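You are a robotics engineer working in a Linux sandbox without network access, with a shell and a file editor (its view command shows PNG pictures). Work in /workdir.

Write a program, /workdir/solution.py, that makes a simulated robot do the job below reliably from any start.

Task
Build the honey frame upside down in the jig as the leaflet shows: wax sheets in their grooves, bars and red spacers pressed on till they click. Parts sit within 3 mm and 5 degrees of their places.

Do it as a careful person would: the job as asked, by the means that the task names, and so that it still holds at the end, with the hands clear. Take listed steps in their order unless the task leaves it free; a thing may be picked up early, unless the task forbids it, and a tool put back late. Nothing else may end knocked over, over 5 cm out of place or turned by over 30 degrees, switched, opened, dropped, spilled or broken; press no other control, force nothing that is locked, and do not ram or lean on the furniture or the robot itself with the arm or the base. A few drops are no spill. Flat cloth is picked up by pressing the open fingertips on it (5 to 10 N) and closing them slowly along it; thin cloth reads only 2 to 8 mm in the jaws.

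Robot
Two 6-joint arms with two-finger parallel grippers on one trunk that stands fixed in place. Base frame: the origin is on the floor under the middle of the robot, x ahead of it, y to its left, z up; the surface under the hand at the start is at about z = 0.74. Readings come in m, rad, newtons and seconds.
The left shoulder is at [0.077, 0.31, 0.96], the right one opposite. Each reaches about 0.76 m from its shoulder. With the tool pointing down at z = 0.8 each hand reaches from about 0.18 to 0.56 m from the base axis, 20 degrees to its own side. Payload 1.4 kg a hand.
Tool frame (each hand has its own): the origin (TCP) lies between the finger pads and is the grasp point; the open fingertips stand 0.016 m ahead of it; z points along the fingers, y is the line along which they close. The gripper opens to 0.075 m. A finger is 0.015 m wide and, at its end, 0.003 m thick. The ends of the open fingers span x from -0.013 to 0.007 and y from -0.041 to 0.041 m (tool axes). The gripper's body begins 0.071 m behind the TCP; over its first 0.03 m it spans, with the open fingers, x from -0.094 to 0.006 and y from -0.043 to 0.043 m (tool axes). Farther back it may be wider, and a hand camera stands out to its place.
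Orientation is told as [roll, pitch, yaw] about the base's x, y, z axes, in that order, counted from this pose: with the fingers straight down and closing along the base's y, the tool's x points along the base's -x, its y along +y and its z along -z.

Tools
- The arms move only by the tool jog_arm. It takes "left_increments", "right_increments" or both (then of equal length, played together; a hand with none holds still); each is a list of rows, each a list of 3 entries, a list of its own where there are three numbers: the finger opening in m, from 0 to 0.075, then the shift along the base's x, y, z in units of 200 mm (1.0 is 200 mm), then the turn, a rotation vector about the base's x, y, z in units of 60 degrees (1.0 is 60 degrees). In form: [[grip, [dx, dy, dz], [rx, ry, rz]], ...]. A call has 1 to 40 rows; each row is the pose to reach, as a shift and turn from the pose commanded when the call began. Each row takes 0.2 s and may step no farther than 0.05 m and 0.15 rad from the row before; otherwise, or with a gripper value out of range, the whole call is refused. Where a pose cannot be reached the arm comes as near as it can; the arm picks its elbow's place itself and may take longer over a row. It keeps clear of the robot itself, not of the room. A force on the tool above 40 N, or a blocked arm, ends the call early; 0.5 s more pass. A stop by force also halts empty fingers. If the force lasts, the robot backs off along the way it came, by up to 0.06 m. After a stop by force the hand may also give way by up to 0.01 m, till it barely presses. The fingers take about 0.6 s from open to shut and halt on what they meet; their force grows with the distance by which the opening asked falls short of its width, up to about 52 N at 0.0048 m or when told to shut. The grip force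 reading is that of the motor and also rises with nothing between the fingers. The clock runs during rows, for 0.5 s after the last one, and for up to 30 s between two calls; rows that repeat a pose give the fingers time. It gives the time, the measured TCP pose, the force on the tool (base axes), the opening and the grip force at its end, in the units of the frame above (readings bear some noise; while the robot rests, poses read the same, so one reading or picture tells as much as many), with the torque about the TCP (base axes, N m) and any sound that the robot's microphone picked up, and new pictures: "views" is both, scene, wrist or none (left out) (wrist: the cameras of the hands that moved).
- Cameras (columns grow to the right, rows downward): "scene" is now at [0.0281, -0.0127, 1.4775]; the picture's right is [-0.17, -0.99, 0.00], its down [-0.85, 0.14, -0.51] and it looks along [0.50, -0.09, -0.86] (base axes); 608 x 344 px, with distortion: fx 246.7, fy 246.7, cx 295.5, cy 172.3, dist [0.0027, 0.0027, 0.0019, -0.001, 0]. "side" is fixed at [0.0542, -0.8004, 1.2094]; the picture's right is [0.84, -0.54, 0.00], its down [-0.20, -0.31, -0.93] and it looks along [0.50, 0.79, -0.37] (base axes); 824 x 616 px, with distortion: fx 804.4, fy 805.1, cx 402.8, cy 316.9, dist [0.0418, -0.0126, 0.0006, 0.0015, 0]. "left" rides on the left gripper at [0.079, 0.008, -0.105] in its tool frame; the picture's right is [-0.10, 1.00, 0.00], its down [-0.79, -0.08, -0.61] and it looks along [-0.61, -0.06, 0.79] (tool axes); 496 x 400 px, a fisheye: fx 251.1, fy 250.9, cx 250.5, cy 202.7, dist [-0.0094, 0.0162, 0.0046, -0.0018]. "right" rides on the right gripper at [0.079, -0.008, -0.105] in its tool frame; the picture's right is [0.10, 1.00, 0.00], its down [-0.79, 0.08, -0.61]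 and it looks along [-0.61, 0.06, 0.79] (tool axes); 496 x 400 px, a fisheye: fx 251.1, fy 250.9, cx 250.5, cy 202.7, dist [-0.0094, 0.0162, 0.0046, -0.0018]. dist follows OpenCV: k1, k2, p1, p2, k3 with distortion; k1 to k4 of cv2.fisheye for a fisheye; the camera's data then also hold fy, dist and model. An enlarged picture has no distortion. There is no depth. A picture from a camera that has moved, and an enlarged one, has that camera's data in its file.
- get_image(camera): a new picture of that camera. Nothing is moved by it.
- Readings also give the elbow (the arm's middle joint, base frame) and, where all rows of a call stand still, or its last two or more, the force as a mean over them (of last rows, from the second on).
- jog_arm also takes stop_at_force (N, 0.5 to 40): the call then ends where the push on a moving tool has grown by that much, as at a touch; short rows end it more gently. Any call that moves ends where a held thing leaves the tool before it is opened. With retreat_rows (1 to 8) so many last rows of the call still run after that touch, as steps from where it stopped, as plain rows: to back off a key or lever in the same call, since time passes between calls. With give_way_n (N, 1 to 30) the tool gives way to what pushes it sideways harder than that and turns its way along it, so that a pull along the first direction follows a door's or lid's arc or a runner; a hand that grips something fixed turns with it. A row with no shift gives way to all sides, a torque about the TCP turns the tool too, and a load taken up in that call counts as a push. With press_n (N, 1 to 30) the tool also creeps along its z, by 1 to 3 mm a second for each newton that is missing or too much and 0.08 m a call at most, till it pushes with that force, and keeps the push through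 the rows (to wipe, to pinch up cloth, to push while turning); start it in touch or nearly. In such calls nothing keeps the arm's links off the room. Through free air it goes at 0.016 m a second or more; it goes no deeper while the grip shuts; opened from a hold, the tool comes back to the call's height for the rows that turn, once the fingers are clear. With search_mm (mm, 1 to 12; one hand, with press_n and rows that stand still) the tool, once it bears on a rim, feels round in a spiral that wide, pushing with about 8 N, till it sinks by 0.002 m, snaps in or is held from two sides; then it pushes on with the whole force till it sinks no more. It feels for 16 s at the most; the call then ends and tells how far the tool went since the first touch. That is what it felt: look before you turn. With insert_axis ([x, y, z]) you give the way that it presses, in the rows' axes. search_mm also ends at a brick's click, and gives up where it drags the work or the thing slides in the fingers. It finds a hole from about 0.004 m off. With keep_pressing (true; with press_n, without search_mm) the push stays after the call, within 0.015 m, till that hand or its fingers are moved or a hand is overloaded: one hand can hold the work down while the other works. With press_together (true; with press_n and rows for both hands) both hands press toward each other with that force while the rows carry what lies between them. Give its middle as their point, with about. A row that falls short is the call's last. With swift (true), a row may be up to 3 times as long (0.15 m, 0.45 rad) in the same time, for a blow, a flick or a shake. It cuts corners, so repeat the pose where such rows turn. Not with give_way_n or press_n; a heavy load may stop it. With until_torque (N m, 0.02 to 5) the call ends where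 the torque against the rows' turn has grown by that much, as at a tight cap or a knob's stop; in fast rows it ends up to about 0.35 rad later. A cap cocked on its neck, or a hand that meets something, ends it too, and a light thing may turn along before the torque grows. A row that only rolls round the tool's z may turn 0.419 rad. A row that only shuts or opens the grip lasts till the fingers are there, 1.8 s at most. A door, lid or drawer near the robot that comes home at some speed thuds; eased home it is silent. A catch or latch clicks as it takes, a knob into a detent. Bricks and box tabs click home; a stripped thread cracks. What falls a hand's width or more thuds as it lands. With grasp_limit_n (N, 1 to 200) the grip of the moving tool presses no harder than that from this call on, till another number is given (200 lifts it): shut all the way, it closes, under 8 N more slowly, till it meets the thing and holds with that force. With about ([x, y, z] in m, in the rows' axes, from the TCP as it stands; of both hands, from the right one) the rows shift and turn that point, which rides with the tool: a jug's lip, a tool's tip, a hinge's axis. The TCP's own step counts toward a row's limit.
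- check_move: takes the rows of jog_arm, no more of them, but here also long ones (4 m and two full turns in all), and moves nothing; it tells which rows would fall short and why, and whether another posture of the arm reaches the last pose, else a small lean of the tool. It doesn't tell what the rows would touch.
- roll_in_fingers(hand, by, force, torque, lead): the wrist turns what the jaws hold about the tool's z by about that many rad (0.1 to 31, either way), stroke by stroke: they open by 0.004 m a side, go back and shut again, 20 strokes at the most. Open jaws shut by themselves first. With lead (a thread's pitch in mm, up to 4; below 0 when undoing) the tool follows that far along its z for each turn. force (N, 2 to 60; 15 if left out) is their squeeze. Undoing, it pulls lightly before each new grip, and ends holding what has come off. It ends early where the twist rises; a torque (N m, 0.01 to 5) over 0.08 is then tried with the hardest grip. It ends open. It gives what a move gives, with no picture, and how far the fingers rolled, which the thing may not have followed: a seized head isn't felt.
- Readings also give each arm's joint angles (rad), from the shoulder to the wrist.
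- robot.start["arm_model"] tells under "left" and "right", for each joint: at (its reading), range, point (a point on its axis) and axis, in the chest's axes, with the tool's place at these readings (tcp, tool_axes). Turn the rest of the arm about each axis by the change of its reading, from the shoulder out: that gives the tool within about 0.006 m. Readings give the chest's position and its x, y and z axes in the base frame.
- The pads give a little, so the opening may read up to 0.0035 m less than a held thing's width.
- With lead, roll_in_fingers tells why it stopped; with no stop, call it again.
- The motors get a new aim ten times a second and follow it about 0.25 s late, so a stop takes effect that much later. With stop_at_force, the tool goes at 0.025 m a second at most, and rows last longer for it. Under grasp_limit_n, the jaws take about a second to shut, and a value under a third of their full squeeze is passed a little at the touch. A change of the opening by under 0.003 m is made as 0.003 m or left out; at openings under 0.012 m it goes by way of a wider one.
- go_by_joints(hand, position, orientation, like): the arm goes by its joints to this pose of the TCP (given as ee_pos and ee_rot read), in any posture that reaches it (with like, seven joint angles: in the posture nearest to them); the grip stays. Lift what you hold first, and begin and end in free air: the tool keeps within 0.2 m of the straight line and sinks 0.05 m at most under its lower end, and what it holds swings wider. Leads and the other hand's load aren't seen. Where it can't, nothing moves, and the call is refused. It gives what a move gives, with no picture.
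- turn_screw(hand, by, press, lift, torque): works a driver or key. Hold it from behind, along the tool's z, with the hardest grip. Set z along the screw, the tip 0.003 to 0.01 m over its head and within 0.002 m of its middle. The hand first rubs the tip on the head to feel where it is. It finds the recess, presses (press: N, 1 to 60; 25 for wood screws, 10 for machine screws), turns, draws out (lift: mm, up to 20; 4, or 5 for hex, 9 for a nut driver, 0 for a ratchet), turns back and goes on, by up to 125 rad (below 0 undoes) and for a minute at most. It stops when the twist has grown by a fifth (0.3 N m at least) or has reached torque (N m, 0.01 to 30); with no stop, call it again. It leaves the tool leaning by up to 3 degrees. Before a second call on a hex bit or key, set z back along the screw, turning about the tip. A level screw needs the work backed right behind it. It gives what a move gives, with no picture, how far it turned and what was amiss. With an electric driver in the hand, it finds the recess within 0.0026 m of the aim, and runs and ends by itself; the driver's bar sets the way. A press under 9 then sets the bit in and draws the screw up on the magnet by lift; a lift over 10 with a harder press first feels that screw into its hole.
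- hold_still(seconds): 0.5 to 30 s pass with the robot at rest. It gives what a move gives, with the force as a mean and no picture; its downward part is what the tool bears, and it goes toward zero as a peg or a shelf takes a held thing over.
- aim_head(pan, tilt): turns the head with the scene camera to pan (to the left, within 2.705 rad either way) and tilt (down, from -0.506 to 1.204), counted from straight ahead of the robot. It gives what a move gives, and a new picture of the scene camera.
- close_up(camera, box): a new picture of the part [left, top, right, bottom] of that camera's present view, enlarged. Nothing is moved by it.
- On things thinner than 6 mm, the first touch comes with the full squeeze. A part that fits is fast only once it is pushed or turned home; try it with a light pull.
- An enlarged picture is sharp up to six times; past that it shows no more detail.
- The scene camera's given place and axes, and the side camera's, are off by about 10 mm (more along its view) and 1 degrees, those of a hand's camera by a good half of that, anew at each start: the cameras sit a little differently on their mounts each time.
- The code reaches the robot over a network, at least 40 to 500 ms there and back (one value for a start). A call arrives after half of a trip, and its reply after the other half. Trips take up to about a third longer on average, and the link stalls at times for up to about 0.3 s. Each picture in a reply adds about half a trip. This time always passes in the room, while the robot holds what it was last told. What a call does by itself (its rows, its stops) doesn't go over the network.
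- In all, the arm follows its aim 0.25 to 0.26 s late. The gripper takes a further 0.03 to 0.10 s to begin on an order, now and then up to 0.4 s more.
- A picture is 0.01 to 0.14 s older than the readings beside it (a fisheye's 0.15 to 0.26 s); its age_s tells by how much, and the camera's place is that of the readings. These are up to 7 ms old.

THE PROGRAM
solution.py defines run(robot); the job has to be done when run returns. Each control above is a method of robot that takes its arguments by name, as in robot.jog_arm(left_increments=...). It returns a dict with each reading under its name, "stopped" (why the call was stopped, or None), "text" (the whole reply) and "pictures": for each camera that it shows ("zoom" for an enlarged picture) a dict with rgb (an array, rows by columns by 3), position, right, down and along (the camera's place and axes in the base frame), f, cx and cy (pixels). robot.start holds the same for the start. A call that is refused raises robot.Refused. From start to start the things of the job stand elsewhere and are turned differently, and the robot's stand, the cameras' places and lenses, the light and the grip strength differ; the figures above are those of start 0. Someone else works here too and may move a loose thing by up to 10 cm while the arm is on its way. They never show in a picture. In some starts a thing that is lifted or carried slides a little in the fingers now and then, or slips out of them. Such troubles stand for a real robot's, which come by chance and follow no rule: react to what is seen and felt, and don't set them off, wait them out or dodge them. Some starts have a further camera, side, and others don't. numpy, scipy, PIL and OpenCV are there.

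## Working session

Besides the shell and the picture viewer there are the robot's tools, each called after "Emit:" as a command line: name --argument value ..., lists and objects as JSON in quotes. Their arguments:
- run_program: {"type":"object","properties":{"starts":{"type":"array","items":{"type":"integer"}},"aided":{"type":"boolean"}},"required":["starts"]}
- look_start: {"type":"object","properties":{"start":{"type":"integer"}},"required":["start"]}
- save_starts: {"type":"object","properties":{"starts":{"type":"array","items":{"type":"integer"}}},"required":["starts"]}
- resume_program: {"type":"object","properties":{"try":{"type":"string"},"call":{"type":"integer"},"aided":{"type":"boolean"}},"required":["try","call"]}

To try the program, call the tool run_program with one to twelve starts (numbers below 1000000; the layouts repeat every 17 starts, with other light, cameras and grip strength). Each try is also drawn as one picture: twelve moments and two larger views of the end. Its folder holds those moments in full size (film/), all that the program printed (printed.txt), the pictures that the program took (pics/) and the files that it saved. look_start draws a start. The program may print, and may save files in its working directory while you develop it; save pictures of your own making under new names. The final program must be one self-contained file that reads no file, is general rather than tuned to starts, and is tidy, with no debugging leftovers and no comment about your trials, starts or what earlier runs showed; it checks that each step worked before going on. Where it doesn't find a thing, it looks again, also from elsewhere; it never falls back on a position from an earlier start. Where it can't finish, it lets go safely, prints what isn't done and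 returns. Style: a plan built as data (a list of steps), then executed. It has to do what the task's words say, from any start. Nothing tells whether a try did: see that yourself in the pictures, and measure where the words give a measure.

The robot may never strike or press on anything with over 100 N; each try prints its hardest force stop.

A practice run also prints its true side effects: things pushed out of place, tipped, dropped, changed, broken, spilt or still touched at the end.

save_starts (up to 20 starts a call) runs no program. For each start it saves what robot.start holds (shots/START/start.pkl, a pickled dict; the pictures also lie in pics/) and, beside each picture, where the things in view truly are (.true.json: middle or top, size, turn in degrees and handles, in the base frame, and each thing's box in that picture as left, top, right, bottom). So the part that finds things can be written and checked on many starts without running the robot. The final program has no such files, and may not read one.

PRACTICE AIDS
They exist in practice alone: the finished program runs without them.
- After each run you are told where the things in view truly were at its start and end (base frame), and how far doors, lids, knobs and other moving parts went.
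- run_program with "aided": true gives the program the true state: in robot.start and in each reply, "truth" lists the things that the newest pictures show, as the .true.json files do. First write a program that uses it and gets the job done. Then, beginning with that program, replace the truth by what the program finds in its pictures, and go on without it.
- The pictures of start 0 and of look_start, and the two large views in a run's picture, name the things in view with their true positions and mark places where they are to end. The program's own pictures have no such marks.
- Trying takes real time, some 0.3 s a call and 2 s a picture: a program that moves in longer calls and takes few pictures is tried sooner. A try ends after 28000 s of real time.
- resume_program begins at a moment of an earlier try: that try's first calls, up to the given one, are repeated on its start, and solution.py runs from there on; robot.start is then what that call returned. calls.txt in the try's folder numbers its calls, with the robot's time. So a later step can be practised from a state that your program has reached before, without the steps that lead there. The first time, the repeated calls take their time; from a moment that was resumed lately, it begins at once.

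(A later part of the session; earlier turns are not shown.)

```bash
cd /workdir; wc -l src/*.py dev/*.py; cat src/a_head.py src/d_kin.py src/e_room.py
```

```text
    70 src/a_head.py
   181 src/b_shapes.py
   303 src/c_vision.py
    67 src/d_kin.py
    71 src/e_room.py
   270 src/f_arm.py
    64 src/g_find.py
   361 src/h_cell.py
   235 src/i_hold.py
   198 src/j_work.py
   178 src/k_plan.py
    23 dev/an_fr.py
    11 dev/an_steps.py
    16 dev/an_tint.py
    15 dev/audit.py
    12 dev/audit2.py
    25 dev/bench.py
    45 dev/ex.py
    52 dev/fing.py
   115 dev/hooks.py
    36 dev/kin.py
    28 dev/lib.py
     8 dev/mask.py
    75 dev/meas.py
    47 dev/plan0.py
    20 dev/rec.py
    14 dev/see.py
    23 dev/shape0.py
    38 dev/study.py
    30 dev/study2.py
    40 dev/try1.py
  2671 total
"""Builds a divided honey frame upside down in its jig."""
import contextlib
import itertools
from dataclasses import dataclass

import cv2
import numpy as np
from scipy.sparse.csgraph import dijkstra
from scipy.spatial import ConvexHull
from scipy.spatial.distance import cdist
from scipy.spatial.transform import Rotation

MM = 1e-3
DEG = np.pi / 180
X, Y, Z = np.eye(3)
TABLE_Z = 0.74
DICE = np.random.default_rng(0)


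# ---------------------------------------------------------------- poses

def vec(*values):
    return np.array(values, float)


def unit(v):
    return v / np.maximum(np.linalg.norm(v, axis=-1, keepdims=True), 1e-12)


def turn(rotvec):
    return cv2.Rodrigues(np.asarray(rotvec, float))[0]


def turn_of(R):
    return Rotation.from_matrix(R).as_rotvec()


def pose(p=(0, 0, 0), R=None):
    T = np.eye(4)
    T[:3, 3] = p
    if R is not None:
        T[:3, :3] = R
    return T


def inverse(T):
    return pose(-T[:3, :3].T @ T[:3, 3], T[:3, :3].T)


def apply(T, points):
    return np.asarray(points, float) @ T[:3, :3].T + T[:3, 3]


def shifted(T, shift):
    return pose(shift) @ T


def screw(twist, pivot):
    """The motion that turns by twist[3:] about pivot and shifts by twist[:3]."""
    R = turn(twist[3:])
    return pose(pivot - R @ pivot + twist[:3], R)


def gap(A, B):
    """The shift and turn that lead from pose A to pose B."""
    return np.r_[B[:3, 3] - A[:3, 3], turn_of(B[:3, :3] @ A[:3, :3].T)]


def between(A, B, part):
    return screw(gap(A, B) * part, A[:3, 3]) @ A


# ---------------------------------------------------------------- the arms' geometry

DOWN = np.diag([-1.0, 1.0, -1.0])
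UPPER_ARM, FOREARM, WRIST_LINK, WRIST_TO_TCP = 0.264, vec(0.245, 0, 0.06), 0.074, vec(0.044, 0, 0.166)
LIMITS = np.array([(-2.5, 2.5), (-1.53, 2.05), (-1.53, 1.48), (-3.1, -0.04), (-1.53, 1.53), (-2.05, 2.05)])
STIFFNESS = vec(80, 80, 80, 11, 11, 11)    # N m / rad
LEAD = 0.115                               # the farthest that the tool may aim ahead of where it is
STRAIGHT = -np.arctan2(FOREARM[0], FOREARM[2])


def chain(side, q):
    """The tool's pose at joint angles q, with a point on each joint's axis and that axis."""
    hub = vec(0.06, 0.3 * side, 0.96)
    R1 = turn(Z * q[0])
    R2, R3, R4 = (R1 @ turn(Y * angle) for angle in np.cumsum(q[1:4]))
    R5 = R4 @ turn(X * q[4])
    R = R5 @ turn(Z * q[5]) @ DOWN
    shoulder = hub + R1[:, 0] * 0.02
    elbow = shoulder + R2[:, 2] * UPPER_ARM
    knuckle = elbow + R3 @ FOREARM
    wrist = knuckle - R4[:, 2] * WRIST_LINK
    return (pose(wrist + R @ WRIST_TO_TCP, R), np.array([hub, shoulder, elbow, knuckle, wrist, wrist]),
            np.array([Z, R1[:, 1], R1[:, 1], R1[:, 1], R4[:, 0], R5[:, 2]]))


def link_poses(side, q):
    """The poses of the upper arm, the forearm and the wrist."""
    _, shoulder, elbow, _, wrist, _ = chain(side, q)[1]
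    return [pose(p, turn(Z * q[0]) @ turn(Y * angle)) for p, angle in zip((shoulder, elbow, wrist), np.cumsum(q[1:4]))]


def jacobian(side, q, point=None):
    T, points, axes = chain(side, q)
    return np.c_[np.cross(axes, (T[:3, 3] if point is None else point) - points), axes].T


def softness(side, q, point):
    """How far (m) the tool has to aim beyond a point for each newton with which it is to push down there."""
    J = jacobian(side, q, point)[:3]
    return np.linalg.norm(jacobian(side, q)[:3] @ (J[2] / STIFFNESS))


def joints_for(side, T):
    """Joint angles for tool poses; out of reach the arm is straight."""
    R = T[..., :3, :3]
    x, y, z = np.moveaxis(T[..., :3, 3] - R @ WRIST_TO_TCP - vec(0.06, 0.3 * side, 0.96), -1, 0)
    swing = np.arctan2(y, x)
    R, c, s = R @ DOWN, np.cos(swing)[..., None], np.sin(swing)[..., None]
    radial, lateral = c * R[..., 0, :] + s * R[..., 1, :], c * R[..., 1, :] - s * R[..., 0, :]
    pitch = np.arctan2(radial[..., 2], R[..., 2, 2])
    out = np.hypot(x, y) - 0.02 + WRIST_LINK * np.sin(pitch)
    up = z + WRIST_LINK * np.cos(pitch)
    fore = np.linalg.norm(FOREARM)
    cosine = (out ** 2 + up ** 2 - UPPER_ARM ** 2 - fore ** 2) / (2 * UPPER_ARM * fore)
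    bend = np.arccos(np.clip(cosine, -1, 1))
    lift = np.arctan2(out, up) - np.arctan2(fore * np.sin(bend), UPPER_ARM + fore * np.cos(bend))
    elbow = STRAIGHT + bend
    return np.stack([swing, lift, elbow, pitch - lift - elbow, np.arcsin(np.clip(-lateral[..., 2], -1, 1)),
                     np.arctan2(lateral[..., 0], lateral[..., 1])], -1)


def slack(q):
    """How far (rad) the tightest joint stays from its end; 0.05 m of reach to spare counts like 0.2 rad."""
    bend = q[..., 2] - STRAIGHT
    return np.min([np.minimum(q - LIMITS[:, 0], LIMITS[:, 1] - q).min(-1), 2.012 - 2 * np.cos(bend / 2), bend - 0.1], 0)


# ---------------------------------------------------------------- keeping clear

def finger_points():
    """Points on the faces of the finger on the tool's +y side."""
    points = []
    for z in (16, 11, 5, -2, -11, -20, -29, -38, -47, -55, -62):
        back, front, inner, outer = (np.interp(-z, -FINGER_SECTIONS[:, 0], column) for column in FINGER_SECTIONS.T[1:])
        points += [(x, y, z) for x in np.linspace(back, front, int((front - back) / 10) + 2) for y in (inner, outer)]
    return np.array(points) * MM


FINGER_POINTS = finger_points()
HAND_BALLS = np.array([(x, y, -80, 17) for x in (-80, -62, -44, -26, -8) for y in (-32, -11, 11, 32)]
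                      + [(-44, 0, z, 39) for z in (-115, -140, -165)]
                      + [(x, 0, -120, 10) for x in (0, 12, 24, 36, 48, 60)]
                      + [(88 + x, y, -117 + z, 11) for x, z in ((1.4, 9.8), (9.8, -1.4), (-1.4, -9.8), (-9.8, 1.4))
                         for y in (-16, 0, 16)]) * MM


def hand_balls(T, opening, grace=0.0):
    """The hand as rows of x, y, z and radius; grace lifts the fingers, which may be close to what is under them."""
    finger = FINGER_POINTS + Y * opening / 2
    fingers = apply(T, np.vstack([finger, finger * (1, -1, 1)])) + Z * grace
    return np.vstack([np.c_[fingers, np.zeros(len(fingers))], np.c_[apply(T, HAND_BALLS[:, :3]), HAND_BALLS[:, 3]]])


LINK_BALLS = [np.array(balls) * MM for balls in (
    [(0, 0, z, r) for z, r in ((0, 60), (66, 55), (132, 55), (198, 55), (264, 65))],
    [(25, 0, 50, 60), (70, 0, 60, 50), (115, 0, 60, 46), (160, 0, 60, 45), (205, 0, 60, 44), (245, 0, 60, 42)],
    [(0, 0, 0, 42), (0, 0, 37, 40), (60, 0, 0, 38), (79, 0, 0, 38), (55, 0, 22, 36), (79, 0, 20, 36)])]


def link_balls(poses):
    """The links as balls; the first five are the upper arm."""
    return np.vstack([np.c_[apply(T, balls[:, :3]), balls[:, 3]] for T, balls in zip(poses, LINK_BALLS)])


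def apart(a, b):
    return (cdist(a[:, :3], b[:, :3]) - a[:, 3:] - b[:, 3]).min()


class Room:
    """Boxes and balls to keep clear of, above the table."""

    def __init__(self, bodies, balls=None):
        boxes = [(body.T, low, high) for body in bodies for low, high in body.boxes]
        self.axes = np.array([T[:3, :3] for T, _, _ in boxes])
        self.middles = np.array([apply(T, (low + high) / 2) for T, low, high in boxes])
        self.halves = np.array([(high - low) / 2 for _, low, high in boxes])
        self.balls = balls

    def distances(self, points, which=slice(None)):
        out = np.abs((points[None] - self.middles[which, None]) @ self.axes[which]) - self.halves[which, None]
        return np.sqrt((np.maximum(out, 0) ** 2).sum(2)) + np.minimum(out.max(2), 0)

    def clearance(self, balls, enough=0.04, floor=TABLE_Z):
        """The least distance of the balls from anything, up to enough."""
        points, radii = balls[:, :3], balls[:, 3]
        least = min(enough, (points[:, 2] - radii).min() - floor)
        middle = (points.min(0) + points.max(0)) / 2
        reach = (np.linalg.norm(points - middle, axis=1) + radii).max() + enough
        near = np.flatnonzero(self.distances(middle[None])[:, 0] < reach)
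        if len(near):
            least = min(least, (self.distances(points, near) - radii).min())
        if self.balls is not None:
            near = self.balls[np.linalg.norm(self.balls[:, :3] - middle, axis=1) - self.balls[:, 3] < reach]
            if len(near):
                least = min(least, apart(balls, near))
        return least
```

```bash
cd /workdir; cat src/f_arm.py
```

```text
# ---------------------------------------------------------------- cameras and arms

class Trouble(Exception):
    """Something did not go as planned."""


class Blocked(Trouble):
    """A move was ended early."""


def heard(reply, *sounds):
    """How often these sounds were heard in a call."""
    return sum(line.count(sound) for line in reply["text"].splitlines() if line.startswith("heard") for sound in sounds)


class Sighted:
    """A camera whose true pose follows from errors that are learnt from its pictures."""

    def __init__(self, robot, name, sizes):
        self.robot, self.name = robot, name
        self.errors, self.cover = np.zeros(len(sizes)), np.diag(sizes ** 2)
        self.whole = View(robot.start["pictures"][name])
        self.lens = np.eye(4)

    def mount(self, errors):
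        raise NotImplementedError

    def carried(self):
        return []

    def eye(self):
        return self.mount(self.errors) @ self.lens

    def close_up(self, spot, span):
        """An enlarged picture of all within span of spot, or None if spot is out of view."""
        self.whole.T = self.eye()
        (uv,), (inside,) = self.whole.project(spot)
        if not inside:
            return None
        half = np.clip(span / np.linalg.norm(spot - self.whole.T[:3, 3]) * self.whole.f[0], 30, 170)
        uv = np.clip(uv, half, self.whole.size - half)
        return self.enlarged(np.r_[uv - half, uv + half])

    def enlarged(self, frame):
        reply = self.robot.close_up(camera=self.name, box=[round(float(v), 1) for v in frame])
        return View(reply["pictures"]["zoom"], self.eye())

    def slopes(self):
        T = self.mount(self.errors)
        return np.array([gap(T, self.mount(self.errors + e)) for e in np.eye(len(self.errors)) * 1e-5]).T * 1e5

    def freedom(self, views, mm=0.3):
        """How the camera may be off, if it has strayed by some mm since it was last fitted."""
        B, cover = self.slopes(), self.cover.copy()
        cover[-6:, -6:] += np.diag(doubt(mm, 0.14 * mm) ** 2)
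        freedom = Freedom(views + self.carried(), self.mount(self.errors)[:3, 3], np.linalg.cholesky(B @ cover @ B.T))
        freedom.cover = cover
        return freedom

    def learn(self, freedom):
        """Takes over the pose that a fit has found."""
        B, before = self.slopes(), freedom.basis @ freedom.basis.T
        gain = freedom.cover @ B.T @ np.linalg.inv(before)
        found = freedom.motion @ self.mount(self.errors)
        for _ in range(3):
            self.errors = self.errors + gain @ gap(self.mount(self.errors), found)
        self.cover = freedom.cover - 0.97 * gain @ (before - freedom.spread) @ gain.T


class Head(Sighted):
    def __init__(self, robot):
        super().__init__(robot, "scene", doubt(11, 1.1))

    def aim(self, pan, tilt):
        reply = self.robot.aim_head(pan=pan, tilt=tilt)
        self.whole = View(reply["pictures"]["scene"])
        return reply

    def mount(self, errors):
        return self.whole.told @ screw(errors, np.zeros(3))


ARM_ERRORS = np.r_[vec(1.2, 1.5, 1.5, 2.5, 2, 3.5) * DEG,     # of the joints' zeros
                   doubt((12, 12, 2), (0.2, 0.2, 1.2)),       # of the shoulder's place beside the jig
                   doubt(1, 0.4),                             # of the gripper on the wrist
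                   doubt(1.5, 0.25)]                          # of the present posture alone
FRICTION = vec(3.5, 14, 6, 4, 6.5, 6) * 1e-3
TREMOR = vec(11, 26, 17, 16, 16, 16) * 1e-3
WIDE_OPEN = 0.075
PAD = 0.01    # how far ahead of the tool's origin a part is gripped


class Arm(Sighted):
    """One arm. Joint angles are meant as the motors read them, poses as they truly are."""

    def __init__(self, robot, name, side):
        super().__init__(robot, name, ARM_ERRORS)
        self.side = side
        self.fingers = {k: Body("finger", FINGERS[k]) for k in BOTH}
        self.palm = Body("palm", PALM)
        self.links = [Body("link", pieces) for pieces in LINKS]
        self.held, self.grip, self.clasp, self.clicks = None, None, 0.0, 0
        self.q = self.aim = joints_for(side, self.told(robot.start))
        self.strain, self.sag, self.rests, self.leaning = np.zeros(6), np.zeros(6), 0, False
        self.lens = inverse(self.told(robot.start)) @ self.whole.told
        self.read(robot.start)
        self.opening = min(self.width, WIDE_OPEN)

    def told(self, reply):
        turned = Rotation.from_euler("xyz", reply[self.name + "_ee_rot"]).as_matrix()
        return pose(reply[self.name + "_ee_pos"], turned @ DOWN)

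    def read(self, reply):
        q = joints_for(self.side, self.told(reply))
        kept = np.r_[np.ones(18), np.full(6, np.exp(-np.linalg.norm(q - self.q) / 0.8))]
        self.errors = self.errors * kept
        self.cover = self.cover * np.outer(kept, kept) + np.diag((1 - kept ** 2) * ARM_ERRORS ** 2)
        self.q, self.width = q, reply[self.name + "_gripper_width"]
        self.force = vec(*reply.get(self.name + "_mean force", reply[self.name + "_wrist_force"]))
        self.arrange()

    def tool(self, q, errors=None):
        errors = self.errors if errors is None else errors
        shoulder, wrist = self.ends(errors)
        return shoulder @ chain(self.side, q + errors[:6])[0] @ wrist

    def ends(self, errors):
        return screw(errors[6:12], vec(0.06, 0.3 * self.side, 0.96)), screw(errors[12:18] + errors[18:], np.zeros(3))

    def joints(self, T):
        shoulder, wrist = self.ends(self.errors)
        return joints_for(self.side, inverse(shoulder) @ T @ inverse(wrist)) - self.errors[:6]

    def placed_links(self, q):
        return self.ends(self.errors)[0] @ link_poses(self.side, q + self.errors[:6])

    def mount(self, errors):
        return self.tool(self.q, errors)

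    def carried(self):
        return [*self.fingers.values(), self.palm] + [self.held] * (self.held is not None)

    def learn(self, freedom):
        super().learn(freedom)
        if self.held:
            self.grip = inverse(self.tool(self.q)) @ self.held.T
        self.arrange()

    def arrange(self):
        """Puts the models of the hand, the links and what is held where the arm now is."""
        self.T = self.palm.T = self.tool(self.q)
        for k, finger in self.fingers.items():
            finger.T = self.T @ pose(Y * k * self.width / 2)
        for link, T in zip(self.links, self.placed_links(self.q)):
            link.T = T
        if self.held:
            self.held.T = self.T @ self.grip

    def clearance(self, room, q, opening=None, laden=False, enough=0.04, grace=0.0):
        """How far the arm stays from the room and from its own shoulder; if laden, with what it holds."""
        T, links = self.tool(q), link_balls(self.placed_links(q))
        groups = [hand_balls(T, max(self.width, self.opening) if opening is None else opening, grace)]
        if laden and self.held:
            groups.append(self.held.balls(T @ self.grip))
        return min(min(room.clearance(g, enough) for g in groups + [links[4:]]), min(apart(g, links[:5]) for g in groups))

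    def bulk(self):
        return np.vstack([hand_balls(self.T, self.width), link_balls(self.placed_links(self.q))])

    def holding(self):
        return self.opening == 0 and self.width > max(0.5 * MM, self.clasp - 6 * MM)

    def purchase(self):
        """How deep the fingertips reach into the outline of what they hold."""
        points, (low, high) = apply(inverse(self.grip), FINGER_POINTS * (1, 0, 1)), self.held.bounds
        return np.minimum(points - low, high - points)[:, np.abs(self.grip[1, :3]) < 0.7].min(1).max()

    def miss(self, T, height=0.3):
        """How far the hand, or the foot of what it holds, is from where it would be at pose T; height counts less."""
        points = apply(self.grip, self.held.feet) if self.held else np.zeros((1, 3))
        return np.linalg.norm((apply(self.T, points) - apply(T, points)) * (1, 1, height), axis=1).max()

    def send(self, aims, **options):
        """Plays joint aims, one a row."""
        aims = list(np.clip(aims, *LIMITS.T))
        while aims:
            start, aim, rows, last = chain(self.side, self.aim)[0], self.aim, [], np.zeros(6)
            while aims and len(rows) < 40 and np.linalg.norm(last[3:]) < 2:
                step = gap(start, chain(self.side, aims[0])[0])
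                if np.linalg.norm((step - last)[:3]) > 0.048 or np.linalg.norm((step - last)[3:]) > 0.145:
                    aims.insert(0, (aim + aims[0]) / 2)
                    continue
                rows.append([float(self.opening), (step[:3] / 0.2).tolist(), (step[3:] / (60 * DEG)).tolist()])
                aim, last = aims.pop(0), step
            reply = self.robot.jog_arm(**{self.name + "_increments": rows}, **options)
            self.aim = aim
            self.read(reply)
            self.clicks += heard(reply, "snap", "click") - heard(reply, "pop")
            if self.held and heard(reply, "snap", "click"):
                self.held.snapped = True
            if reply["stopped"]:
                self.aim, self.strain, self.sag, self.rests = self.q, np.zeros(6), np.zeros(6), 0
                raise Blocked(f"the {self.name} arm was stopped: {reply['stopped']}")
            if "out of reach" in reply["text"]:
                self.rests = 0
                if np.any(np.abs(self.q + self.strain - self.aim) > 3 * TREMOR):
                    self.aim = self.q + self.strain
            leant, self.leaning = self.leaning, "leant on" in reply["text"]
            if self.leaning and not leant:
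                raise Blocked(f"the {self.name} arm has met something")

    def set_opening(self, opening, **options):
        self.opening = opening
        self.send([self.aim] * 3, **options)

    def travel(self, postures, pace=1.0):
        """Goes through free air by way of the postures."""
        aims, start, self.strain, self.sag = [], self.aim, np.zeros(6), np.zeros(6)
        for end in postures:
            size = np.abs(end - start) * (1.6, 1.6, 1.3, 1, 1, 1)
            count = int(np.linalg.norm(size) / (0.1 * pace)) + 2
            aims += [start + (end - start) * (0.5 - 0.5 * np.cos(np.pi * k / count)) for k in range(1, count + 1)]
            start = end
        self.send(aims)

    def steady(self, T, tolerance=1.2 * MM, tries=3, height=0.3):
        """Comes to rest at a near pose; a fading tremor frees the joints from their friction.

        Where they come to rest tells what aim the motors really have, and how they sag in this posture.
        """
        q, self.strain = self.joints(T), np.zeros(6)
        for _ in range(tries):
            self.send([q + self.sag + TREMOR * (-1) ** k * max(1 - k / 14, 0) for k in range(15)])
            self.rests += 1
            off = np.clip(self.q - q, -TREMOR, TREMOR) if self.rests > 2 else self.q - q
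            lasting = (off - self.sag) / (self.rests + 0.2)
            self.aim = self.aim + lasting
            self.sag = np.clip(self.sag + lasting - max(0.5, 1 / (self.rests + 0.2)) * off, -TREMOR, TREMOR)
            if self.miss(T, height) < tolerance:
                break

    def withdraw(self, shift):
        """Moves straight off by at least that shift; where the arm falls short, it aims farther."""
        goal = aim = shifted(self.T, shift)
        for _ in range(3):
            self.slide(aim, 0.025, tremor=0.6, linger=3)
            aim = shifted(aim, (goal - self.T)[:3, 3])
            if (goal - self.T)[:3, 3] @ unit(shift) < 5 * MM or slack(self.joints(aim)) < 0:
                break

    def might(self, q, point):
        """The hardest that the arm can push down at a point in posture q."""
        return LEAD / softness(self.side, q + self.errors[:6], point)

    def slide(self, T, speed=0.02, tremor=0.0, force=(0, 0, 0), point=None, linger=2, **options):
        """Goes in a straight line and adds a force at point, which the soft joints make by aiming beyond it."""
        way = gap(self.T, T)
        count = int(max(np.linalg.norm(way[:3]), 0.15 * np.linalg.norm(way[3:])) / (0.2 * speed)) + 2
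        path = self.joints(np.array([between(self.T, T, k / count) for k in range(count + 1)]))
        if slack(path[1:]).min() < -0.02:
            raise Trouble(f"the {self.name} arm cannot go straight there")
        before, self.strain = self.strain, jacobian(self.side, path[-1] + self.errors[:6], point)[:3].T @ force / STIFFNESS
        linger += int(np.abs(self.strain - before).max() / 0.03)
        drag = FRICTION * np.tanh(np.diff(path, axis=0) * count / 0.008) * (1 - 0.5 * min(tremor, 1))
        aims = np.pad(path[1:] + drag + self.sag, ((0, linger), (0, 0)), mode="edge")
        left = np.arange(len(aims))[::-1, None]
        aims += self.strain + (before - self.strain) * np.maximum(left - 2, 0) / max(len(aims) - 2, 1)
        self.send(aims + tremor * TREMOR * (-1) ** left * np.minimum(left / 3, 1), **options)
```

```bash
cd /workdir; cat src/h_cell.py
```

```text
# ---------------------------------------------------------------- the workplace as the robot knows it

TRUNK = Body("trunk", [box((-200, 125), (-420, 420), (0, 155), "unknown"), box((-50, 50), (-60, 60), (0, 900), "unknown")],
             pose(Z * TABLE_Z), compact=False)
WALL = [box((-400, 600), (625, 700), (0, 900), "unknown")]
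UNSEEN = Body("unseen", [box((220, 900), (-700, 700), (0, 160), "unknown")], pose(Z * TABLE_Z))


def aimed(spot, azimuths, tilts, rolls, distance):
    """Tool poses that point at spot from that distance, leaning from straight down (all angles in degrees)."""
    turns = Rotation.from_euler("ZYZ", [(a, -t, r - a) for a in azimuths for t in tilts for r in rolls], degrees=True)
    poses = np.tile(pose(spot), (len(turns), 1, 1))
    poses[:, :3, :3] = turns.as_matrix() @ DOWN
    return poses @ pose(-Z * distance)


def propped(room, part, T, half, eye):
    """Poses that look like T from the eye but lie on top of what is in the way, level or with one end down.

    half leads from the part's middle to one of its ends.
    """
    middle, poses = apply(T, part.centre), []
    ends = np.array([middle - half, middle + half])
    for shares in ((1, 1), (1, 0), (0, 1))[:1 if part.kind is RED else 3]:
        for rise in np.arange(0, 0.07, 0.002):
            a, b = ends + (eye - ends) / (eye - ends)[:, 2:] * rise * np.c_[list(shares)]
            U = screw(np.r_[(a + b) / 2 - middle, np.cross(unit(half), unit(b - a))], middle) @ T
            if room.clearance(part.balls(U), floor=-np.inf) > -1.5 * MM:
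                poses.append(U)
                break
        if poses and poses[0][2, 3] < T[2, 3] + MM:
            break
    return poses


@dataclass
class Guess:
    odds: float
    strays: dict
    freedoms: dict
    ratings: dict
    found: list
    poses: dict


class Cell:
    """Knows where things are, looks at them, and moves the arms between them."""

    def __init__(self, robot):
        self.robot = robot
        self.head = Head(robot)
        self.arms = [Arm(robot, "left", 1), Arm(robot, "right", -1)]
        self.bench, self.table, self.backdrop, self.parts = None, None, [UNSEEN], []

    def other(self, arm):
        return self.arms[arm is self.arms[0]]

    def bodies(self):
        hands = [body for arm in self.arms for body in (*arm.fingers.values(), arm.palm, *arm.links)]
        return [self.bench] * (self.bench is not None) + [part for part in self.parts if not part.lost] + hands

    def room(self, arm, without=(), alone=False):
        """All that the arm has to keep clear of; if alone, the other arm is taken to give way unless it holds a part."""
        other, parts = self.other(arm), [part for part in self.parts if part is not arm.held and part not in without]
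        return Room([TRUNK] + [self.bench] * (self.bench is not None) + self.backdrop + parts,
                    None if alone and not other.held else other.bulk() + (0, 0, 0, 0.008 if other.held else 0.02))

    def holder(self, part):
        return next((arm for arm in self.arms if arm.held is part), None)

    # ------------------------------------------------------------ moving

    def passable(self, arm, room, a, b, ends, margin):
        """Whether the way from posture a to b keeps clear; near the route's ends it may be as tight as they are."""
        length, done = np.abs(b - a) @ vec(0.55, 0.55, 0.45, 0.3, 0.25, 0.22) + 1e-9, 0.0
        while done < length:
            q = a + (b - a) * done / length
            p = arm.tool(q)[:3, 3]
            need = min([margin] + [least - 3 * MM + 0.12 * np.linalg.norm(p - end) for end, least in ends])
            free = arm.clearance(room, q, laden=True, enough=0.08)
            if free < need:
                return False
            done += max(2 * (free - need), 0.015)
        return True

    def route(self, arm, goal, margin=0.022):
        """Postures by way of which the arm gets to the goal clear of everything."""
        room = self.room(arm)
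        nodes = [arm.q, goal]
        ends = [(arm.tool(q)[:3, 3], arm.clearance(room, q, laden=True)) for q in nodes]
        for q in nodes[:2]:
            T = arm.tool(q)
            nodes += [arm.joints(shifted(T, way * far)) for far in (0.04, 0.08, 0.14, 0.2)
                      for way in (Z, -T[:3, 2], unit(Z - X), *unit(Z + DICE.normal(size=(2, 3))))]
        for shares in DICE.dirichlet((1, 1, 0.4), 60):
            nodes.append(shares @ [arm.q, goal, self.rest(arm)] + DICE.normal(size=6) * 0.25 - DICE.random() * vec(0, 0.7, 0.3, 0, 0, 0))
        nodes = np.array(nodes[:2] + [q for q in nodes[2:] if slack(q) > 0.03
                                      and arm.clearance(room, q, laden=True) > min(margin, *(e[1] for e in ends))])
        costs, proven = cdist(nodes, nodes, w=(3, 3, 2, 1, 1, 0.5)) + 0.15, set()
        for _ in range(250):
            before = dijkstra(costs, indices=1, return_predecessors=True)[1]
            way = [0]
            while before[way[-1]] >= 0:
                way.append(before[way[-1]])
            if way[-1] != 1:
                break
            for i, j in zip(way, way[1:]):
                if (i, j) not in proven and not self.passable(arm, room, nodes[i], nodes[j], ends, margin):
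                    costs[i, j] = costs[j, i] = 0
                    break
                proven.add((i, j))
            else:
                return nodes[way[1:]]
        return None

    def go(self, arm, T):
        """Takes the tool to pose T."""
        if slack(arm.joints(T)) < 0:
            raise Trouble(f"the {arm.name} arm cannot reach there")
        self.assume(arm, arm.joints(T))

    def assume(self, arm, goal):
        """Takes the arm to a posture; the other arm makes way if need be."""
        other, rooms = self.other(arm), [self.room(arm, alone=alone) for alone in (False, True)]
        hindered = np.subtract(*(arm.clearance(room, goal, laden=True) for room in rooms)) < 0
        way = None if hindered else self.route(arm, goal)
        if way is None and not self.parked(other) and not other.held:
            retreat = self.route(other, self.rest(other))
            if retreat is not None:
                other.travel(retreat)
        for margin in (0.022, 0.022, 0.012):
            way = self.route(arm, goal, margin) if way is None else way
        if way is None:
            raise Trouble(f"no clear way for the {arm.name} arm")
        arm.travel(way, 0.7 if arm.held else 1.0)

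    @staticmethod
    def rest(arm):
        return joints_for(arm.side, pose((0.24, 0.42 * arm.side, 1.0), turn(Z * 0.6 * arm.side) @ DOWN))

    def parked(self, arm):
        return np.abs(arm.q - self.rest(arm)).max() < 0.1

    def park(self, arm):
        if not self.parked(arm):
            self.assume(arm, self.rest(arm))

    # ------------------------------------------------------------ looking

    def look(self, shots, doubts):
        """Fits the cameras and the doubted parts to the shots (camera, view); gives how well each part was found.

        Whatever fits badly may be farther off than was thought, but only if all the pictures together bear that out.
        """
        shots = [(camera, view) for camera, view in shots if view]
        for camera, view in shots:
            view.T = camera.eye()
        before = {thing: thing.T for thing in self.bodies() + [view for _, view in shots]}
        best = self.guess(shots, doubts, before, {})
        for thing, mm in itertools.product([*self.arms, *doubts], (3, 8)):
            if best.ratings.get(thing, 1) < 0.55:
                best = max(best, self.guess(shots, doubts, before, {**best.strays, thing: mm}), key=lambda guess: guess.odds)
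        found = {part: best.ratings[part] for part in doubts if part in best.found}
        for thing, T in (best.poses if len(found) == len(doubts) else before).items():
            thing.T = T
        if len(found) < len(doubts):
            return self.look(shots, {part: doubts[part] for part in found}) if found else {}
        for camera in (self.head, *self.arms):
            if camera in best.freedoms:
                camera.learn(best.freedoms[camera])
        return found

    def guess(self, shots, doubts, before, strays):
        """One fit of all the cameras and doubted parts, in which some of them may have strayed by some mm."""
        for thing, T in before.items():
            thing.T = T
        views, bodies, freedoms, ratings, adrift = [view for _, view in shots], self.bodies(), {}, {}, []
        known = [self.bench] + [part for part in self.parts if not (part in doubts or part.lost or self.holder(part))]
        for camera in dict.fromkeys([camera for camera, _ in shots] + [arm for arm in self.arms if arm.held]):
            own = [view for taker, view in shots if taker is camera]
            freedoms[camera] = freedom = camera.freedom(own, strays.get(camera, 0.3))
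            if sum(len(group.uv) for group in edge_groups(own, known, bodies, 7.0)) > 25:
                ratings[camera] = matched(fit(own, known, bodies, [freedom]))
            if own and ratings.get(camera, 0) < 0.35:
                freedom.undo()
                adrift.append(freedom)
        for part, basis in doubts.items():
            pivot = apply(self.holder(part).T, Z * PAD) if self.holder(part) else part.middle()
            freedoms[part] = Freedom([part], pivot, basis, self.doubt_about(part, strays.get(part, 0)) * (part in strays))
            fit(views, [part], bodies, [freedoms[part]] + adrift)
        marks = [body for body in known if body is self.bench or body.seated]
        groups = fit(views, marks + list(doubts), bodies, list(freedoms.values()), wide=False)
        ratings.update({part: agreement(groups, part) for part in doubts})
        odds = evidence(groups) - sum(f.used @ f.used for f in freedoms.values()) / 2 - sum(2 + mm / 2 for mm in strays.values())
        found = [part for part in doubts if matched([g for g in groups if g.body is part]) > (0.2 if self.holder(part) else 0.3)]
        return Guess(odds, strays, freedoms, ratings, found, {thing: thing.T for thing in before})

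    def doubt_about(self, part, mm):
        """How a part may be off, give or take some mm: it stays flat against the pads, the table or its rack."""
        if self.holder(part):
            return turned(self.holder(part).T, doubt((mm, 0.1 * mm, mm), (0.15 * mm, mm, 0.15 * mm)))
        if part.seated:
            return doubt(0.4 * mm, 0.4 * mm)
        flat = apply(part.T, part.rim)[:, 2].min() < TABLE_Z + 0.015 and np.abs(part.T[2, :3]).max() > np.cos(3 * DEG)
        return part.loose(mm) if flat else doubt(mm, min(0.08 / part.radius, 2) * mm)

    def watch(self, part, cameras, basis):
        """Looks at a part, at a long one also at each end, and fits its pose; tells how well it was found, 0 if not at all."""
        shots = []
        for camera, spot in itertools.product(cameras, apply(part.T, part.spots)):
            if not any(taker is camera and view and view.shows(spot) for taker, view in shots):
                shots.append((camera, camera.close_up(spot, 0.1 if part.long else max(0.085, 1.3 * part.radius))))
        return self.look(shots, {part: basis}).get(part, 0)

    def sees(self, eye, points, ignoring=()):
        """The share of the points that nothing hides from eye."""
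        offsets = np.atleast_2d(points) - eye
        far = cast(eye, unit(offsets), [body for body in self.bodies() if body not in ignoring])[0]
        return np.mean(far > np.linalg.norm(offsets, axis=1) - 6 * MM)

    def vantages(self, arm, points, distance, facing, afresh):
        """A few postures in which the arm's camera sees the points well; it looks along facing if it can."""
        poses = np.vstack([aimed(np.mean(points, 0), range(-120, 121, 20), (25, 45, 60, 75), range(-120, 121, 30), far)
                           for far in (distance, distance + 0.06)])
        qs = arm.joints(poses)
        sights, moves = unit(np.mean(points, 0) - (poses @ arm.lens)[:, :3, 3]), np.linalg.norm(qs - arm.q, axis=1)
        costs = 0.05 * moves + np.arange(len(qs)) // (len(qs) // 2) * 0.15 + 0.5 * afresh * (moves < 0.5)
        costs += DICE.random(len(qs)) * 0.1 + (0 if facing is None else 1 - np.abs(sights @ facing))
        room, own, options = self.room(arm), [*arm.carried(), *arm.links], []
        for k in sorted(np.flatnonzero(slack(qs) > 0.08), key=lambda k: costs[k])[:500]:
            if sum(cost < costs[k] for cost, _ in options) >= 4:
                break
            if arm.clearance(room, qs[k]) > 0.03:
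                options.append((costs[k] + 1.5 * (1 - self.sees((poses[k] @ arm.lens)[:3, 3], points, own)), k))
        return [qs[k] for _, k in sorted(options)[:4]]

    def bring_eye(self, arm, points, distance, facing=None, afresh=False):
        """Takes a hand to where its camera sees the points well, if afresh to a new place; tells whether it got there."""
        for q in self.vantages(arm, points, distance, facing, afresh):
            way = self.route(arm, q)
            if way is not None:
                arm.travel(way)
                return True
        return False

    # ------------------------------------------------------------ getting to know the place

    def find_lens(self, arm):
        """Works out how the hand's camera sits from how it sees the fingers."""
        shots = []
        for opening in (WIDE_OPEN, 0.02):
            arm.set_opening(opening)
            hand = [Body(body.name, body.pieces, body.T) for body in arm.carried()]
            shots.append((arm.enlarged((110, 120, 390, 400)), hand))
        freedom = Freedom([view for view, _ in shots], arm.eye()[:3, 3], turned(arm.T, doubt((6, 4, 7), 0.5)))
        for reach, widths in ((70, (4, 3)), (10, (2.5, 1.5)), (7, (1.2, 0.9, 0.8))):
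            groups = [group for view, hand in shots for group in edge_groups([view], hand[:2], hand)]
            for group in groups:
                group.measure(reach)
            if reach > 10:
                search(groups, [freedom], reach)
            settle(groups, [freedom], widths)
        arm.lens = inverse(arm.T) @ freedom.motion @ arm.eye()

    def table_view(self):
        """The head's picture of the whole work area."""
        self.head.whole.T = self.head.eye()
        uv = self.head.whole.project([(x, y, TABLE_Z) for x, y in ((0.26, -0.5), (0.26, 0.5), (0.85, -0.5), (0.85, 0.5))])[0]
        return self.head.enlarged(np.clip(np.r_[uv.min(0) - 8, uv.max(0) + 8], 0, np.tile(self.head.whole.size, 2)))

    def find_bench(self, view):
        """Finds the jig, if the view shows it; the racks stand beside it with their parts."""
        for x, y, yaw in Overhead(view, TABLE_Z + 0.015, self.bodies()).patches("jig", 0.07, 0.464, np.arange(-45, 45, 3) * DEG, 3):
            bench = Body("bench", BENCH, pose((x, y, TABLE_Z), turn(Z * yaw)), compact=False)
            parts = [Part(kind, bench.T @ T) for kind, T in RACKED]
            view.T = self.head.eye()
            stand = Freedom([bench, *parts], bench.T[:3, 3], doubt((8, 8, 0), (0, 0, 2)))
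            camera = self.head.freedom([view])
            groups = fit([view], [bench, *parts], [bench, *parts] + self.bodies(), [stand, camera])
            if agreement(groups, bench) > 0.25:
                self.head.learn(camera)
                self.bench, self.parts = bench, parts
                return True
        return False

    def sightings(self, part, view):
        """Lists of poses in which the part would explain a patch of its colour in the view."""
        turns = Rotation.from_euler("xyz", part.kind.lying, degrees=True).as_matrix()
        sizes = np.abs(turns) @ (part.bounds[1] - part.bounds[0])
        (width, length, height), eye = sizes[0], view.T[:3, 3]
        overhead = Overhead(view, TABLE_Z + height / 2, [body for body in self.bodies() if body is not self.bench])
        room = Room([self.bench] + [other for other in self.parts if not other.lost])
        yaws = np.arange(-90, 90, 2 if part.long else 6) * DEG
        for x, y, yaw in overhead.patches(part.pieces[0].material, width + 0.2 * height, length, yaws, 4):
            spot, poses = vec(x, y, TABLE_Z + height / 2), []
            for R, size in zip(turn(Z * yaw) @ turns, sizes):
                middle = spot + (eye - spot) * (size[2] - height) / 2 / (eye - spot)[2]
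                poses += propped(room, part, pose(middle - R @ part.centre, R), turn(Z * yaw) @ Y * size[1] / 2, eye)
            if x < 0.8 and poses:
                yield poses

    def find(self, part, camera, view, likely=(), least=0.5):
        """Looks for a part at the likely poses and at whatever is new in the camera's view; tells whether it is found."""
        lost, part.lost, options = part.lost, True, []
        bodies = self.bodies()
        barred = part.mirages + [other.T for other in self.parts if other.kind is part.kind and not other.lost]
        for poses in itertools.chain([[T] for T in likely], self.sightings(part, view)):
            near = camera.close_up(apply(poses[0], part.centre), 0.6 * part.radius + 0.03)
            for trial in [Part(part.kind, T) for T in poses if near]:
                groups = fit([near], [trial], bodies + [trial], [Freedom([trial], trial.middle(), self.doubt_about(trial, 5))])
                if agreement(groups, trial) > least and not any(trial.near(T, 12) for T in barred):
                    upright = 4 * (trial.T[2, 2] > 0.9)
                    options.append((evidence(groups) + upright, agreement(groups, trial), trial.T))
            if any(rating > 0.65 for _, rating, _ in options):
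                break
        if options:
            part.T = max(options, key=lambda option: option[0])[2]
        part.lost = lost and not options
        return bool(options)

    def outlooks(self, spot):
        """Views of the table, each with its camera: the head's, then the hands' from all round, beginning near the spot."""
        yield self.head, self.table_view()
        targets = [apply(self.bench.T, (x, y, 0)) for x in (-0.1, 0.14) for y in both_ways(0.12, 0.35)]
        for target in sorted(targets, key=lambda target: np.linalg.norm(target - spot)):
            arm = self.arms[int(target[1] < 0)]
            self.park(self.other(arm))
            if self.bring_eye(arm, [target], 0.2):
                view = arm.enlarged((40, 10, 460, 350))
                self.look([(arm, view)], {})
                yield arm, view

    def survey(self):
        """Finds the jig and the parts, and learns how the cameras and the arms are off."""
        for arm in self.arms:
            self.go(arm, pose((0.29, 0.39 * arm.side, 0.98), turn(Z * 0.3 * arm.side) @ turn(Y * 0.15) @ DOWN))
            self.find_lens(arm)
            self.park(arm)
        for pan, tilt in ((0, 0.92), (0.2, 0.8), (-0.2, 1.0)):
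            self.head.aim(pan, tilt)
            view = self.table_view()
            if self.find_bench(view):
                break
        else:
            raise Trouble("the jig is not to be seen")
        for kind in (TOP, BOTTOM, RED, RED):
            part = Part(kind, shifted(self.bench.T, -Z))
            part.lost = True
            self.parts.append(part)
            self.find(part, self.head, view)
        self.table = Overhead(view, TABLE_Z, self.bodies())
        self.backdrop = self.table.backdrop() + [Body("wall", WALL, self.bench.T)]
        bars = [part for part in self.parts if part.long and not part.lost]
        for arm in self.arms:
            for y, facing in ((0.05, None), (0.2, unit(vec(1, arm.side, -1)))):
                spot = apply(self.bench.T, (0.04, y * arm.side, 0.02))
                if self.bring_eye(arm, [spot], 0.2, facing):
                    self.look([(arm, arm.close_up(spot, 0.2))], {bar: bar.loose(2) for bar in bars})
            self.park(arm)
```

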